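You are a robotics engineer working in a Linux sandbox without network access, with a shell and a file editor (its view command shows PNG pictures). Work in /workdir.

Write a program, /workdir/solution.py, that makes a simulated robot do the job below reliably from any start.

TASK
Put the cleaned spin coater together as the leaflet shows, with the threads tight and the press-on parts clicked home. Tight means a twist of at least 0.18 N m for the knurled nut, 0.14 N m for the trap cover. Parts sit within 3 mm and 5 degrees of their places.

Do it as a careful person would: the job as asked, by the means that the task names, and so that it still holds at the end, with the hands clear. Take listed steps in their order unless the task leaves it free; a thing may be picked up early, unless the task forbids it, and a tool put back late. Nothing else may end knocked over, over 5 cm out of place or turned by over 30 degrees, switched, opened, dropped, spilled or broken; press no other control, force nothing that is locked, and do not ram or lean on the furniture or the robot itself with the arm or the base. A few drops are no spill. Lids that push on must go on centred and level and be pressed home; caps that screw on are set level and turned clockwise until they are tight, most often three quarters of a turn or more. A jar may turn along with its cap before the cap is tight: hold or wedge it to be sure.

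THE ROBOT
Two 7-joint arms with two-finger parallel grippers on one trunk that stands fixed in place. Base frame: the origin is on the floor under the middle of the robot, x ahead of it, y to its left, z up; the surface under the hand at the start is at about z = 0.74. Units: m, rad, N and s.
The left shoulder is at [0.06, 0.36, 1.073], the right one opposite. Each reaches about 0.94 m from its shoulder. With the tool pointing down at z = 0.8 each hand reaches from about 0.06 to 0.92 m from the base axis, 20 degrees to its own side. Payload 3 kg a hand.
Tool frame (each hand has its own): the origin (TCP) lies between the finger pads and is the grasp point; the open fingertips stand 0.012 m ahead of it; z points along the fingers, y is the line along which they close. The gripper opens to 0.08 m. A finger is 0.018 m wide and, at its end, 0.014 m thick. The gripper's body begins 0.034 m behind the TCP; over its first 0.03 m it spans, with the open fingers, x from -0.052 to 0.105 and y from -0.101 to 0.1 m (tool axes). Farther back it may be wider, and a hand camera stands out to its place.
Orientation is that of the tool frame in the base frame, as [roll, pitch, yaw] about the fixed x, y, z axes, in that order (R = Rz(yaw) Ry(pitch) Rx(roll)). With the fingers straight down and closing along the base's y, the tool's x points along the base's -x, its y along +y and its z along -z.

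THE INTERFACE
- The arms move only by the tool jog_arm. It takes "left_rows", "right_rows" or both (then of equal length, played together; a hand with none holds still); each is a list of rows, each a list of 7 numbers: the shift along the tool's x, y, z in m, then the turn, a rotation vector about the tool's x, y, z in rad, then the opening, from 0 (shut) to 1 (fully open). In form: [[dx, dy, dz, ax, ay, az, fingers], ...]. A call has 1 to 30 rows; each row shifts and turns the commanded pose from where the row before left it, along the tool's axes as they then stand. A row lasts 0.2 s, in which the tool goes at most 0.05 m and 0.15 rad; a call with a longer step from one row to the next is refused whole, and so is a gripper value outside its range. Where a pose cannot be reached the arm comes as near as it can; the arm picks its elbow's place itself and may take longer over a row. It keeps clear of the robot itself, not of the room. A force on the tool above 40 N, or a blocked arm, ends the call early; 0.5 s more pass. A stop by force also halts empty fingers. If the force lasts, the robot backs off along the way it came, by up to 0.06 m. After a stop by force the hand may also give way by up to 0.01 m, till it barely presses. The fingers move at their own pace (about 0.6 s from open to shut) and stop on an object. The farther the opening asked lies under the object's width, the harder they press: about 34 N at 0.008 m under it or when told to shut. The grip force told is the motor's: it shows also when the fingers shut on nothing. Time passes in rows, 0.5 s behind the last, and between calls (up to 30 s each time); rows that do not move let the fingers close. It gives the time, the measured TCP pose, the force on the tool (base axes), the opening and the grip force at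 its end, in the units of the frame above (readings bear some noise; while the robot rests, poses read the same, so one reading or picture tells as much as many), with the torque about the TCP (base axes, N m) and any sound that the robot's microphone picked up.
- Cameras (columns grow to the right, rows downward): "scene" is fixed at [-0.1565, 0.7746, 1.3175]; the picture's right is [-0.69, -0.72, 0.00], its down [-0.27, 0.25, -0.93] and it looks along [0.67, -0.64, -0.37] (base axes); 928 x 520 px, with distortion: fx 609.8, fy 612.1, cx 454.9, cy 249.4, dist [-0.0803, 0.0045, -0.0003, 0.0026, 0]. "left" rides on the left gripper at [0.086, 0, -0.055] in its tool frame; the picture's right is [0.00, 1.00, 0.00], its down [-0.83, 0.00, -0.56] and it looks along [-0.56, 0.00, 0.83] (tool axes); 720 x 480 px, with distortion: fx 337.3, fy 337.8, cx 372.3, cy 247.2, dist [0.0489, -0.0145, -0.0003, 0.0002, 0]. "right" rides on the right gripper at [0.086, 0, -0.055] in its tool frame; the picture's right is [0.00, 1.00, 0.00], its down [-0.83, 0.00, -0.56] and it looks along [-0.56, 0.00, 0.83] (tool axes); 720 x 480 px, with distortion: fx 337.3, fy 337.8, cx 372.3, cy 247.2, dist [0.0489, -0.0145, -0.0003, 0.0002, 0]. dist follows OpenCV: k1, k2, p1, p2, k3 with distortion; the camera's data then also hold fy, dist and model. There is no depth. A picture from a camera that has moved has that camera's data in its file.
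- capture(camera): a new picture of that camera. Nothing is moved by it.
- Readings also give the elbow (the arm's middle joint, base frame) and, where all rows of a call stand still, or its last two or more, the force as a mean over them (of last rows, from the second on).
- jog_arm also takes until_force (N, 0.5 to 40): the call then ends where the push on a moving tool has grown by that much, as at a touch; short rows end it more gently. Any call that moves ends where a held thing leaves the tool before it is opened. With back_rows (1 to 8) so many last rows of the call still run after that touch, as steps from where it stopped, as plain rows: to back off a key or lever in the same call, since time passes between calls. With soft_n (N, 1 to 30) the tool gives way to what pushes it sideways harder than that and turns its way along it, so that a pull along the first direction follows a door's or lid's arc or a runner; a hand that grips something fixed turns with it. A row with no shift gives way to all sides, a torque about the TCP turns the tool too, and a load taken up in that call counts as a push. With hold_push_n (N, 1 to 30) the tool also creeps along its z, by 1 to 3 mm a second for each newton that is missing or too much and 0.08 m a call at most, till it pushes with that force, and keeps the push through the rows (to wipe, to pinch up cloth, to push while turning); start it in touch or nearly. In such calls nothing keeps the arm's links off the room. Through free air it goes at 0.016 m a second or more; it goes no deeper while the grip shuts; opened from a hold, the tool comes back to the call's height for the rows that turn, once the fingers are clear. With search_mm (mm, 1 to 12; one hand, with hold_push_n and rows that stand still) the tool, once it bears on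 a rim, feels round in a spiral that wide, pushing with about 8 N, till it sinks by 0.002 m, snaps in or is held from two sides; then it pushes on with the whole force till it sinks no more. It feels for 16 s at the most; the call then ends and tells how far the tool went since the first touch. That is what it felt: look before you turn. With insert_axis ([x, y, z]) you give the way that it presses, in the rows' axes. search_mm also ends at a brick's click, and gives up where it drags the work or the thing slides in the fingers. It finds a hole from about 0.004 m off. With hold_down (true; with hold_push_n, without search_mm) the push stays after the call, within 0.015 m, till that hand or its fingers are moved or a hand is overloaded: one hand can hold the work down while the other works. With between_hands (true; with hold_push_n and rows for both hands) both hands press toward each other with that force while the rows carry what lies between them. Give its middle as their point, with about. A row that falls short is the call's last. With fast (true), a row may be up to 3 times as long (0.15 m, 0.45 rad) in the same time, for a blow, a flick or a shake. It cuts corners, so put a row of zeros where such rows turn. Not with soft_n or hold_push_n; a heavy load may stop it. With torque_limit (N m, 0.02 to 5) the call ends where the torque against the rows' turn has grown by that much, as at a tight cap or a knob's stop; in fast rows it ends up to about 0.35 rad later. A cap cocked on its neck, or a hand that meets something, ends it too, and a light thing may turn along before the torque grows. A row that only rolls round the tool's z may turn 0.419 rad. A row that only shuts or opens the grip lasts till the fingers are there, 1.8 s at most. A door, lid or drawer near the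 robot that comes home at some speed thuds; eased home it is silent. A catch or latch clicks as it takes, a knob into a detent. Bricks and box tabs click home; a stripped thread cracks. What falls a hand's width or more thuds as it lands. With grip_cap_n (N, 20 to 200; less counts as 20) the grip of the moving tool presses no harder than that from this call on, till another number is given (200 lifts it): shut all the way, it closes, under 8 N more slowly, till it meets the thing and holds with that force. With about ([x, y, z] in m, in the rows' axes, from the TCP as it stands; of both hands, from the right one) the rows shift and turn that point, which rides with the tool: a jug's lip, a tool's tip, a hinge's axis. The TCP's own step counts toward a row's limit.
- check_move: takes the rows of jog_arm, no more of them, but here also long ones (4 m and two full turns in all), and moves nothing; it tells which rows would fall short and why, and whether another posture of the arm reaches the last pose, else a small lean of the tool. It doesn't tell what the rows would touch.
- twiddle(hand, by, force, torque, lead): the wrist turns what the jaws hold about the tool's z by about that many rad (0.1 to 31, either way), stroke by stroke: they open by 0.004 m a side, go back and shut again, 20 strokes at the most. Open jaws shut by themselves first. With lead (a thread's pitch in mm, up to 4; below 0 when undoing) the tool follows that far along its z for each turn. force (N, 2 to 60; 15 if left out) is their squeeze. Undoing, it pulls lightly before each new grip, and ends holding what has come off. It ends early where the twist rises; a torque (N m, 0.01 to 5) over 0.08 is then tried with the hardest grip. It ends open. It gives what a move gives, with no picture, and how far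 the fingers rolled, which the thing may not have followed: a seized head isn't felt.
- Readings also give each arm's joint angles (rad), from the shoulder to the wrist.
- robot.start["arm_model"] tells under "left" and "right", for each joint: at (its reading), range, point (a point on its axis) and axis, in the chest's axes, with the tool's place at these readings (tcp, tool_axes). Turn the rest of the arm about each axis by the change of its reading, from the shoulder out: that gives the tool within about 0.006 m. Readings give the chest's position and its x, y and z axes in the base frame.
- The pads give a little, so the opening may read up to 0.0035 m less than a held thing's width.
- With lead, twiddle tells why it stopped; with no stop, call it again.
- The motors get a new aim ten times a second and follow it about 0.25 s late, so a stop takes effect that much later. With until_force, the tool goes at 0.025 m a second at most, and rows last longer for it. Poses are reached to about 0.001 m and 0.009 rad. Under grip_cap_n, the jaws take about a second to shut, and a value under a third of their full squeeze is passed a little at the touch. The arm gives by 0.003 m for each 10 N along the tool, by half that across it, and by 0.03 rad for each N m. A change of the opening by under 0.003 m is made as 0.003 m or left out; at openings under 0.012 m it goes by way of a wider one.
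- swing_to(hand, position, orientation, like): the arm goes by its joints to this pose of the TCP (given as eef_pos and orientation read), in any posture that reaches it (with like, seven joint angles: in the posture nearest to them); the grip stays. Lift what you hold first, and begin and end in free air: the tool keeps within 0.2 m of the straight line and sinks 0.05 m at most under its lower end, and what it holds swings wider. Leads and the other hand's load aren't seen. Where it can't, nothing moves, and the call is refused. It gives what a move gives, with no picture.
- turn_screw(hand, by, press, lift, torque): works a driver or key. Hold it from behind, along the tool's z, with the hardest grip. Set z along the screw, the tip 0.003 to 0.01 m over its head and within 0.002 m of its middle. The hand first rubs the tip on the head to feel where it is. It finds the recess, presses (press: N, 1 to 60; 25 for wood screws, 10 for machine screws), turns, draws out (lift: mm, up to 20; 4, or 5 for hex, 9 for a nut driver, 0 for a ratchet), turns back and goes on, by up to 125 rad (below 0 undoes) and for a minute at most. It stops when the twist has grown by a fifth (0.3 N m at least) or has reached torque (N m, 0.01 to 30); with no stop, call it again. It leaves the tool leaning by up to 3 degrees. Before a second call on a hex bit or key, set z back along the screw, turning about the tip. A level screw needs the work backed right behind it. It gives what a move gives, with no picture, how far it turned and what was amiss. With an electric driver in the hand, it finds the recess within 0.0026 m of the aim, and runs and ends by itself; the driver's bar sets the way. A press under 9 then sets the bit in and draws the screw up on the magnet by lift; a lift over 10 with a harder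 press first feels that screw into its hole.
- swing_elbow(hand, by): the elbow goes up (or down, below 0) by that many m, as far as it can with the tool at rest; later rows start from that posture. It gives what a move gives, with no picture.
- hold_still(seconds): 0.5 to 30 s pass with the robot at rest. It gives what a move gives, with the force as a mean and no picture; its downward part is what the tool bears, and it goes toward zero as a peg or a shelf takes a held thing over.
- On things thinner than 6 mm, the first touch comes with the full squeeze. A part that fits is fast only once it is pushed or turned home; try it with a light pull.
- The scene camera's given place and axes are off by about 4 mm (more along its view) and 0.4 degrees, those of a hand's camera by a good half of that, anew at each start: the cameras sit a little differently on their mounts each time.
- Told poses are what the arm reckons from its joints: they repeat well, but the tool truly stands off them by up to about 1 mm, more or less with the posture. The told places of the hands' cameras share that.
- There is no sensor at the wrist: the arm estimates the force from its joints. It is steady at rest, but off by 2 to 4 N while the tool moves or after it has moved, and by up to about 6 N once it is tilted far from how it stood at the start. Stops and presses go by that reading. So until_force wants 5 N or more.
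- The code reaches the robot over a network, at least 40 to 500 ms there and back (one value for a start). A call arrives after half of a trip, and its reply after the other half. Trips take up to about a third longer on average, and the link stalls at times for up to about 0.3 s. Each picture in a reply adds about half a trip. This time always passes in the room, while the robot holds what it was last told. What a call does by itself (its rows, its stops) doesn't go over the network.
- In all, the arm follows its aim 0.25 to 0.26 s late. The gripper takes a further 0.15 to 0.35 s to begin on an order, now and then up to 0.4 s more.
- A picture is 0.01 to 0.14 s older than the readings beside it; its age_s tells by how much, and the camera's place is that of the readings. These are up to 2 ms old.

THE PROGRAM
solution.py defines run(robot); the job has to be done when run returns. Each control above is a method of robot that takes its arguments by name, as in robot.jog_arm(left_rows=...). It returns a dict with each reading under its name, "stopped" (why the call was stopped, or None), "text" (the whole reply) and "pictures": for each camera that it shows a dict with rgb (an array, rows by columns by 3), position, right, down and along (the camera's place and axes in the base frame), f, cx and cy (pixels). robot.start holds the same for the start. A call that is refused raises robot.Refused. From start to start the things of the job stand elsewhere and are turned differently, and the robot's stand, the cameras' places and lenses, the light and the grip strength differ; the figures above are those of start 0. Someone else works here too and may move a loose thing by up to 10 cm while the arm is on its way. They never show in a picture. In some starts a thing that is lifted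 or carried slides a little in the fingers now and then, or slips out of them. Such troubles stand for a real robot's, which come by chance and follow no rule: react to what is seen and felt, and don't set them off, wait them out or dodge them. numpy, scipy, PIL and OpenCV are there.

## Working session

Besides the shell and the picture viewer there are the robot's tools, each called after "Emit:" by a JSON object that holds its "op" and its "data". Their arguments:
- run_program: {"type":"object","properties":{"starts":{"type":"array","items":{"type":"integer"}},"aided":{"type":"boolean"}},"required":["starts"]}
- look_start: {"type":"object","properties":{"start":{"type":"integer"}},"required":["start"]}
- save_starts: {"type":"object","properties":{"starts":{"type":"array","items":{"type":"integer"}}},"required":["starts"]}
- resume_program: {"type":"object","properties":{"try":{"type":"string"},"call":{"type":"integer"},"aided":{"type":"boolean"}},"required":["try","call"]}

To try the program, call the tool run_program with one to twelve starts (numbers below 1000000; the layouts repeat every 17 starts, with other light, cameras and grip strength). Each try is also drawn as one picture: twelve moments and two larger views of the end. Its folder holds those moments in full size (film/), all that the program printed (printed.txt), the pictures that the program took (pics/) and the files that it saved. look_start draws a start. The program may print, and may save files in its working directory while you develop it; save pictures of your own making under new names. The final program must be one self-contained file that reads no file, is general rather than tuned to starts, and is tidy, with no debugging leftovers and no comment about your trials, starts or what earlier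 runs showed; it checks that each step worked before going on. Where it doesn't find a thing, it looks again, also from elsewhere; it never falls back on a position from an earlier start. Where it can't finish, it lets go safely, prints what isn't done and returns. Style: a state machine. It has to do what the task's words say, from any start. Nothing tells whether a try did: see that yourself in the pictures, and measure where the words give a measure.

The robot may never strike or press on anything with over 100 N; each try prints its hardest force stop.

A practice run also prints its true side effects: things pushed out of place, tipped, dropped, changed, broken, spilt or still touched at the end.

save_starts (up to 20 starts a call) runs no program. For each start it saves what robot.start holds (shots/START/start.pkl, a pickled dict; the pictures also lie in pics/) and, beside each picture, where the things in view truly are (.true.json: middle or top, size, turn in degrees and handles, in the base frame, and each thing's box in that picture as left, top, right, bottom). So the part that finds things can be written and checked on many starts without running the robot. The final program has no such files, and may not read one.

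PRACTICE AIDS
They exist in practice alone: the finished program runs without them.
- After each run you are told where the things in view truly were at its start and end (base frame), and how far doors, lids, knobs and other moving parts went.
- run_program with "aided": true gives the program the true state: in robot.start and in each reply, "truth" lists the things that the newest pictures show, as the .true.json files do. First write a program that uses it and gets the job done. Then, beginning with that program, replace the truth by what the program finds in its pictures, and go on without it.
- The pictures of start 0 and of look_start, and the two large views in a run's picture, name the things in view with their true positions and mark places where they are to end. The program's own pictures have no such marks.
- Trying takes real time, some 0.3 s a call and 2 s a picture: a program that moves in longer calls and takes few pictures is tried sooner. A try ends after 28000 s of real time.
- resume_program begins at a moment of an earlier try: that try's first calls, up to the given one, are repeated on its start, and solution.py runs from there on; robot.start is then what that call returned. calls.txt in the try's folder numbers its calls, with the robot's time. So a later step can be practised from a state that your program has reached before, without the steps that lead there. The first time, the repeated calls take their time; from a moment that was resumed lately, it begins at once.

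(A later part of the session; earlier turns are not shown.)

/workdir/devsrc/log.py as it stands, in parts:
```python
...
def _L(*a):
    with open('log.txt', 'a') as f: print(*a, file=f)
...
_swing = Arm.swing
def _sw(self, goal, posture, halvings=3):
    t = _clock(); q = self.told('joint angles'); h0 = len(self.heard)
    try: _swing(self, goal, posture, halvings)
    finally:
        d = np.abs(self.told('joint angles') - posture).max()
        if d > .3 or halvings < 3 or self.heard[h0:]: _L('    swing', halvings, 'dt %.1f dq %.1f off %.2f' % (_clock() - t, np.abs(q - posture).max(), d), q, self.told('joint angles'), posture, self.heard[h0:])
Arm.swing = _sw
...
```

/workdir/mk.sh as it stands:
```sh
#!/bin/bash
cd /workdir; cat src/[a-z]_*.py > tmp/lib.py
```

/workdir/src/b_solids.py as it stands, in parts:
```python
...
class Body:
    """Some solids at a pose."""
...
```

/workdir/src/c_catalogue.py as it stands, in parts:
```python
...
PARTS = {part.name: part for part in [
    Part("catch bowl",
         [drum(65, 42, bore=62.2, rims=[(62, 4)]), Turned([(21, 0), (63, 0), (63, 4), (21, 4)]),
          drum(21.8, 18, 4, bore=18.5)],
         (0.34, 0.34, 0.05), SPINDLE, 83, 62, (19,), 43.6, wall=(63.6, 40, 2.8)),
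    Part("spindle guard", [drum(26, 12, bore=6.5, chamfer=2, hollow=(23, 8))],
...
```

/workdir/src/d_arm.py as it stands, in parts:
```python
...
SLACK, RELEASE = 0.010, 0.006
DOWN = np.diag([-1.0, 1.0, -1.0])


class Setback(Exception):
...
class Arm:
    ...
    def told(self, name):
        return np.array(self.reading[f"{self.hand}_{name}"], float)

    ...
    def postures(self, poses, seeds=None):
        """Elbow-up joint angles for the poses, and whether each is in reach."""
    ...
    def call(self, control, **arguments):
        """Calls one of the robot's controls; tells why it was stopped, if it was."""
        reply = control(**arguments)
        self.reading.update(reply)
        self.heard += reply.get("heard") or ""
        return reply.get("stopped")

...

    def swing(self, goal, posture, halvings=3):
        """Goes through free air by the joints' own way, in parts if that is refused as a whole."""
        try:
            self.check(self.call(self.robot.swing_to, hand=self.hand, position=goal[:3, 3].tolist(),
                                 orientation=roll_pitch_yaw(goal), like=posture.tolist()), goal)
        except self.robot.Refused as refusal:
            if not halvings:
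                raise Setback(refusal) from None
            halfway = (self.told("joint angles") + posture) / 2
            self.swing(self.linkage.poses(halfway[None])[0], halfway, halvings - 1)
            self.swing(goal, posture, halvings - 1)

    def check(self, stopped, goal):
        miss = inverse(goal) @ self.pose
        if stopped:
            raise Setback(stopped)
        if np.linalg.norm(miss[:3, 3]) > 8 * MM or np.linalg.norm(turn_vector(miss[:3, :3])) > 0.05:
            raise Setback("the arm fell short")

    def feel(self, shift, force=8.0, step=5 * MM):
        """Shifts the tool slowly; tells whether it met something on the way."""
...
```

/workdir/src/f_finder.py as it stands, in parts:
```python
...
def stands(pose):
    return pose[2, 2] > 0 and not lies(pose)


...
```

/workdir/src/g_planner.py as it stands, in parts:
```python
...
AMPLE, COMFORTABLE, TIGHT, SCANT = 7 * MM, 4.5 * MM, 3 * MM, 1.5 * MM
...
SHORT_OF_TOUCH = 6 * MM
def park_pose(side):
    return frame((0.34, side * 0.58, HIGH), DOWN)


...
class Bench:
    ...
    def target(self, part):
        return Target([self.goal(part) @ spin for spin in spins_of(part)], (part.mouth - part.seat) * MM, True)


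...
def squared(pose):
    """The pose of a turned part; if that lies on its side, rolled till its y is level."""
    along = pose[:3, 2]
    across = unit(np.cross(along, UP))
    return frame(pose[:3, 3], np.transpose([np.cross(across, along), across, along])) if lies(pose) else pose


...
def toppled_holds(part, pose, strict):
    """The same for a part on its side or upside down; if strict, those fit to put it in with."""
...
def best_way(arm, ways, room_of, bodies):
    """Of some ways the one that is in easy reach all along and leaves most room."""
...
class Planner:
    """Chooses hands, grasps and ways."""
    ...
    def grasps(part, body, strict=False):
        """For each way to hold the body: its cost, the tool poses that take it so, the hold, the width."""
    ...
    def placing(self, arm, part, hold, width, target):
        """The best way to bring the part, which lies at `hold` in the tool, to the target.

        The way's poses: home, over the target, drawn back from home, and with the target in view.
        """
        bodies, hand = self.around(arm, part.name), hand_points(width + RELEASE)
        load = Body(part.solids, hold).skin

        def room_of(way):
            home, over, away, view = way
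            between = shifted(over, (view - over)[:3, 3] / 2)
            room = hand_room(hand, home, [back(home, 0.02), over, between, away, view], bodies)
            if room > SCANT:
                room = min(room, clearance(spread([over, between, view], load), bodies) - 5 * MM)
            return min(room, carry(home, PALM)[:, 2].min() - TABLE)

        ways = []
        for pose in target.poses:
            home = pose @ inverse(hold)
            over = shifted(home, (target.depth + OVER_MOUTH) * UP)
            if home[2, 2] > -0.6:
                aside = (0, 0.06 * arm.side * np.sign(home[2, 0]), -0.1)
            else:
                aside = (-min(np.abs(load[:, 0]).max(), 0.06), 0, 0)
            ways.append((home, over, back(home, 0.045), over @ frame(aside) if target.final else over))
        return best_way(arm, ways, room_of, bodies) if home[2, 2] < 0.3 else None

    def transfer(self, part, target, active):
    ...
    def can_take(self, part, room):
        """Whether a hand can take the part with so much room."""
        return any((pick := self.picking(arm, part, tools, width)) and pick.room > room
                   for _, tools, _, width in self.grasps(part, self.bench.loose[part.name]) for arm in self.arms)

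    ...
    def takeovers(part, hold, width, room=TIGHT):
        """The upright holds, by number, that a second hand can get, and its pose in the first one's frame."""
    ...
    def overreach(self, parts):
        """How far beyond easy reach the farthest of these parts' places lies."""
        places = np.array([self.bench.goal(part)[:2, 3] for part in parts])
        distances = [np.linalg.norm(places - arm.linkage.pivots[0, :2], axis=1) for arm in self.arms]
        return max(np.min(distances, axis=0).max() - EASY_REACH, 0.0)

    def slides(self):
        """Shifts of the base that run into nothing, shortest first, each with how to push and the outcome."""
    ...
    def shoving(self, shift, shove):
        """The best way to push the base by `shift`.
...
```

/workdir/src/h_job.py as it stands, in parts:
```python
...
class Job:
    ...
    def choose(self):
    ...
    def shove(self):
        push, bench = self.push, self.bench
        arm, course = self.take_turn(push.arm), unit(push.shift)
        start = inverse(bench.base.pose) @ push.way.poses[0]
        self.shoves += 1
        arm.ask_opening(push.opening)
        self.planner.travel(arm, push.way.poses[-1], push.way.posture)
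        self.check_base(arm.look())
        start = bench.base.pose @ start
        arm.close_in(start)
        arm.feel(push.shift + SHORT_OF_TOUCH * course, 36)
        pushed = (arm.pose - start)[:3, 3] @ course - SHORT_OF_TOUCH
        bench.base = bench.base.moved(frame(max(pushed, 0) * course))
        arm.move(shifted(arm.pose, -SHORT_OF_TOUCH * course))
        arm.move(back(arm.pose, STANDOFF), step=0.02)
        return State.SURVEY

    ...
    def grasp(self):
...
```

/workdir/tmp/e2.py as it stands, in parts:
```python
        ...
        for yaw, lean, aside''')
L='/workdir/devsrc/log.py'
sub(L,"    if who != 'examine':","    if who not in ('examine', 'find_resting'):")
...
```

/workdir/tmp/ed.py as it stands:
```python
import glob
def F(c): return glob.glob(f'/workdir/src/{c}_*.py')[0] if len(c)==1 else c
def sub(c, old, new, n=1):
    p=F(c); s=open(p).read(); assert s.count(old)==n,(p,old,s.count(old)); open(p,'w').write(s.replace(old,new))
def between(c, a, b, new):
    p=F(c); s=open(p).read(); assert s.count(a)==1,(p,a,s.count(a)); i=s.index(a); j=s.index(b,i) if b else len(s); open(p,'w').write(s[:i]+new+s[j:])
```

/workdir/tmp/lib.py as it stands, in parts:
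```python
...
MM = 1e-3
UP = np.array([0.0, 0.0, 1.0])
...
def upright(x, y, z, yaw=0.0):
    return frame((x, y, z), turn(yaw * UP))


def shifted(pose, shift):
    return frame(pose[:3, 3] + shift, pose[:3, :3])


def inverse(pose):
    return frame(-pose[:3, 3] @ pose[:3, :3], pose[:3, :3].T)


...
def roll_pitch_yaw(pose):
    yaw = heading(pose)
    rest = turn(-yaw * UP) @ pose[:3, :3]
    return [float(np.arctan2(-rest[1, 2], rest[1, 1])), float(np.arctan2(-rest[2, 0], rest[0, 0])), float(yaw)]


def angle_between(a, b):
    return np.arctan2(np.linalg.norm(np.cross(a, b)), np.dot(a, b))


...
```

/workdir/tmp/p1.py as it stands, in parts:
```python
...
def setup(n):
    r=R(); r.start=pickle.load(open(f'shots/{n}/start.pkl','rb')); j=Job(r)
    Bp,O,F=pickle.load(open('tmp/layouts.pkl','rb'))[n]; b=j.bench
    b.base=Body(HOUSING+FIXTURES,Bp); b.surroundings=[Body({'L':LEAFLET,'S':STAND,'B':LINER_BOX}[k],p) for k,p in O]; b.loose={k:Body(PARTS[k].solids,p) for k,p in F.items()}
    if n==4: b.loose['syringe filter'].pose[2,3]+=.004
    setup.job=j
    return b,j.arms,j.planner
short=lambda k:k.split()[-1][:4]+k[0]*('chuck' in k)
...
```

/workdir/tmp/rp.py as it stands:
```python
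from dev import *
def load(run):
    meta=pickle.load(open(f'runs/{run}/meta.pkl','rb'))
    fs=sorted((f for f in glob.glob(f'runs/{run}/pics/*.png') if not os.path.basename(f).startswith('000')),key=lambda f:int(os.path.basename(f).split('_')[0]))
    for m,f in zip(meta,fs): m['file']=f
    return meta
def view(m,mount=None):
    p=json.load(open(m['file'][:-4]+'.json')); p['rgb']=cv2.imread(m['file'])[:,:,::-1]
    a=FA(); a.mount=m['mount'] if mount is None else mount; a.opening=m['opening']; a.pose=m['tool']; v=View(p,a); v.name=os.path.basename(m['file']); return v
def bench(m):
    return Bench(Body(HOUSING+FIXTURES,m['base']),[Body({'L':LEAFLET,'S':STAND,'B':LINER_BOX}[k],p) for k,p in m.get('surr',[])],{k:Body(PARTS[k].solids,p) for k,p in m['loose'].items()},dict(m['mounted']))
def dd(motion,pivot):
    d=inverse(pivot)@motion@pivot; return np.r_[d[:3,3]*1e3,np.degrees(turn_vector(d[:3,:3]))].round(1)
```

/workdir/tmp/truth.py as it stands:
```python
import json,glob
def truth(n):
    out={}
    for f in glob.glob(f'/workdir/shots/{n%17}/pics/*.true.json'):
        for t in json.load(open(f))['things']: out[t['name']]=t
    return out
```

View /workdir/tmp/a.png

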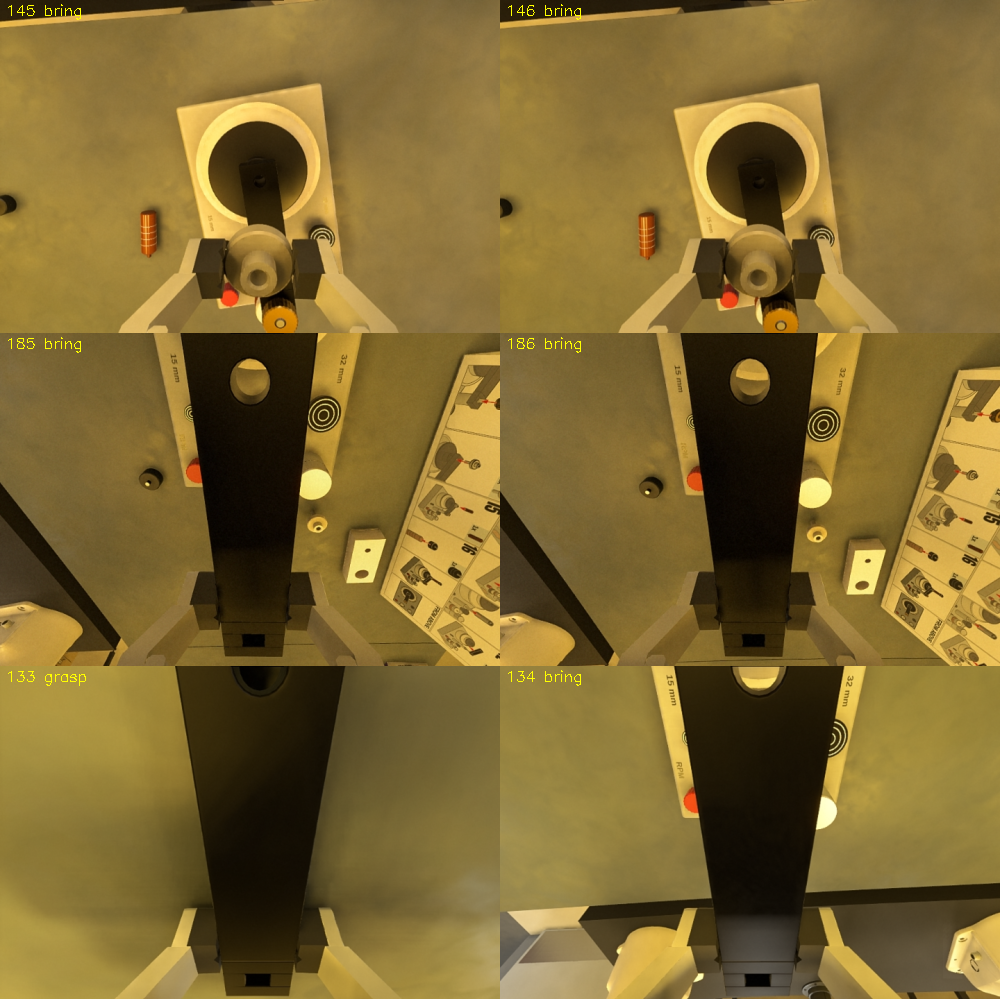

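```bash
cd /workdir
cd tmp; cat > e3.py <<'EOF'
from ed import *
between('d','    def swing(self, goal, posture, halvings=3):','    def check(self',
'''    def swing(self, goal, posture):
        """Goes through free air, all joints in step.

        It does so in legs that are nearly straight, which leave the robot no other way to choose.
        """
        start = self.told("joint angles")
        for legs in range(1, 13):
            joints = np.linspace(start, posture, 2 * legs + 1)
            poses = np.array(self.linkage.poses(joints))
            places = poses[:, :3, 3]
            if np.linalg.norm(places[1::2] - (places[:-1:2] + places[2::2]) / 2, axis=1).max() < 0.025:
                break
        for pose, angles in zip([*poses[2:-1:2], goal], joints[2::2]):
            self.check(self.call(self.robot.swing_to, hand=self.hand, position=pose[:3, 3].tolist(),
                                 orientation=roll_pitch_yaw(pose), like=angles.tolist()), pose)

''')
L='/workdir/devsrc/log.py'
sub(L,"def _sw(self, goal, posture, halvings=3):","def _sw(self, goal, posture):")
sub(L,"_swing(self, goal, posture, halvings)","_swing(self, goal, posture)")
sub(L,"d > .3 or halvings < 3 or","d > .3 or")
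sub(L,"_L('    swing', halvings,","_L('    swing',")
sub('d','''DOWN = np.diag([-1.0, 1.0, -1.0])
''','''DOWN = np.diag([-1.0, 1.0, -1.0])
GAZE = np.array([-0.56, 0, 0.83])   # the way that a hand's camera looks, in the tool frame
''')
sub('g','''        return best_way(arm, ways, room_of, bodies) if home[2, 2] < 0.3 else None
''','''        return best_way(arm, ways, room_of, bodies) if home[2, :3] @ GAZE < -0.25 else None
''')
sub('h','''        arm.feel(push.shift + SHORT_OF_TOUCH * course, 36)
        pushed = (arm.pose - start)[:3, 3] @ course - SHORT_OF_TOUCH
''','''        pushed, distance = -np.inf, np.linalg.norm(push.shift)
        for _ in range(15):
            stopped = arm.feel((start - arm.pose)[:3, 3] + (distance + SHORT_OF_TOUCH) * course, 36)
            before, pushed = pushed, (arm.pose - start)[:3, 3] @ course - SHORT_OF_TOUCH
            if not stopped or pushed > distance - 5 * MM or pushed < before + 2 * MM:
                break
''')
EOF
python3 e3.py; cd ..; ./mk.sh; cat > tmp/t2.py <<'EOF'
from rp import *
import p1,sys
def job(run,k):
    M=load(run); m=M[k-1]; b,arms,pl=p1.setup(3); j=p1.setup.job; nb=bench(m)
    b.base,b.surroundings,b.loose,b.mounted=nb.base,nb.surroundings,nb.loose,nb.mounted
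    j.steps=[p for p in j.steps if p.name not in b.mounted]
    for a in arms:
        P=m['tool'] if a.hand==m['hand'] else park_pose(a.side); (q,),_=a.postures([P])
        a.reading.update({a.hand+'_eef_pos':P[:3,3],a.hand+'_orientation':roll_pitch_yaw(P),a.hand+'_joint angles':q,a.hand+'_opening':m['opening'] if a.hand==m['hand'] else .08})
        if a.hand==m['hand']: j.arm=a
    return j,M
if __name__=='__main__':
    j,M=job('022_start71',220); pl=j.planner; arm=j.arm; part=PARTS['speed knob']; hold=inverse(arm.pose)@j.bench.loose[part.name].pose
    w=pl.placing(arm,part,hold,part.width*MM,j.bench.target(part)); print(w.room,w.posture,w.poses[:,:3,3],pl.overreach(j.steps))
    for h in (0,.01,.03,.06,.09):
        print(h,arm.postures([shifted(w.poses[-1],h*UP)],[w.posture]))
    j,M=job('022_start36',243); pl=j.planner; part=PARTS['syringe head']; body=j.bench.loose.get(part.name)
    if body is None: j,M=job('022_start36',243); print('no body'); body=Body(part.solids,[m for m in M if m['n']>242 and part.name in m['loose']][0]['loose'][part.name]); j.bench.loose[part.name]=body
    print(body.centre,np.degrees(angle_between(body.pose[:3,2],UP)),[np.degrees(angle_between(s[:3,2],UP)) for s in part.stances])
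    print(len(toppled_holds(part,squared(body.pose),False)),len(list(pl.grasps(part,body))),pl.can_take(part,TIGHT),pl.can_take(part,SCANT))
    for shift,shove,after in pl.slides()[1::2]: print(shift,after.overreach(j.steps),after.can_take(part,COMFORTABLE),bool(pl.shoving(shift,shove)))
EOF
python3 tmp/t2.py
```

```text
0.007 [ 0.09  1.14  0.    0.73 -0.    1.27 -1.45] [[ 0.86 -0.3   0.82]
 [ 0.86 -0.3   0.89]
 [ 0.86 -0.3   0.87]
 [ 0.86 -0.29  0.89]] 0.08248428395884799
0 (array([[ 0.09,  1.14,  0.  ,  0.73, -0.  ,  1.27, -1.45]]), array([ True]))
0.01 (array([[ 0.09,  1.13,  0.  ,  0.72, -0.  ,  1.28, -1.45]]), array([ True]))
0.03 (array([[ 0.09,  1.12,  0.  ,  0.69, -0.  ,  1.32, -1.45]]), array([ True]))
0.06 (array([[ 0.09,  1.11,  0.  ,  0.68, -0.  ,  1.39, -1.45]]), array([False]))
0.09 (array([[ 0.09,  1.09,  0.  ,  0.68, -0.  ,  1.45, -1.45]]), array([False]))
[0.48 0.12 0.75] 146.90637244241054 [np.float64(0.0), np.float64(90.01166846758055), np.float64(146.90637244241054)]
508 508 True True
[0.   0.02 0.  ] 0.0 True True
[-0.   -0.04  0.  ] 0.0 True True
[ 0.04 -0.    0.  ] 0.0 True True
[0.   0.06 0.  ] 0.0 True True
[-0.01 -0.08  0.  ] 0.0 True True
[ 0.08 -0.01  0.  ] 0.0 True True
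[0.01 0.1  0.  ] 0.0 True True
[-0.01 -0.12  0.  ] 0.0 True True
[ 0.12 -0.01  0.  ] 0.0 True True
[0.01 0.14 0.  ] 0.0 True True
[0.01 0.16 0.  ] 0.0 True True
[0.01 0.18 0.  ] 0.0 True True
[0.02 0.2  0.  ] 0.0 True True
```

```bash
cd /workdir; cat > tmp/h1.py <<'EOF'
from dev import *
import p1,sys
names=list(PARTS)[int(sys.argv[1])::int(sys.argv[2])] if sys.argv[1].isdigit() else sys.argv[1:]
for name in names:
    part=PARTS[name]; out=[]
    for st in part.stances:
        if stands(st): continue
        t=time.time(); body=Body(part.solids,upright(.5,-.2,T,1.)@st); n=0; ok=0; best=0
        for cost,tools,hold,width in Planner.grasps(part,body):
            n+=1
            if n>150: break
            if next(Planner.takeovers(part,hold,width),None): ok+=1
            if ok>=3: break
        out.append('t%.0f: %d/%d %.0fs'%(np.degrees(angle_between(st[:3,2],UP)),ok,n,time.time()-t))
    print(name,' | '.join(out),flush=True)
EOF
export OMP_NUM_THREADS=1; (python3 tmp/h1.py 0 2 > tmp/o_a.txt 2>&1 &  python3 tmp/h1.py 1 2 > tmp/o_b.txt 2>&1; wait); cat tmp/o_a.txt tmp/o_b.txt
```

```text
catch bowl t90: 0/0 2s | t180: 0/0 0s
large chuck t44: 0/151 19s | t90: 3/18 2s | t180: 3/3 0s
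splash ring t52: 0/0 1s | t127: 0/0 1s | t180: 0/0 0s
speed knob t90: 3/32 6s | t180: 3/3 0s
bronze element t90: 3/10 2s | t180: 3/10 2s
trap cover t90: 3/3 1s | t180: 3/3 0s
medium chuck t66: 3/6 1s | t90: 3/3 1s | t180: 3/3 0s
dispense arm 
syringe filter t67: 0/151 19s | t90: 3/118 15s | t129: 3/3 1s | t180: 3/3 0s
syringe head t90: 3/101 11s | t147: 3/3 1s
spindle guard t90: 0/151 16s | t180: 3/3 0s
fragment adapter t90: 0/151 16s | t180: 3/3 0s
lid t48: 0/120 16s | t152: 0/0 1s | t180: 0/0 0s
waste jar t90: 3/3 1s | t111: 3/3 1s | t180: 3/3 0s
vent cap t90: 1/151 17s | t158: 3/3 1s
small chuck t90: 3/21 5s | t180: 3/9 2s
post sleeve t90: 3/3 1s | t180: 3/3 0s
knurled nut t60: 0/151 19s | t90: 3/46 5s | t180: 3/3 0s
resist syringe t55: 3/3 2s | t90: 3/3 1s | t180: 3/3 0s
```

```bash
cd /workdir && wc -l src/*.py && ls
```

```text
    77 src/a_geometry.py
   166 src/b_solids.py
   140 src/c_catalogue.py
   253 src/d_arm.py
   238 src/e_vision.py
   237 src/f_finder.py
   555 src/g_planner.py
   517 src/h_job.py
  2183 total
build.sh
devsrc
mk.sh
mkdev.sh
pics
runs
shots
solution.py
src
start0
tmp
```

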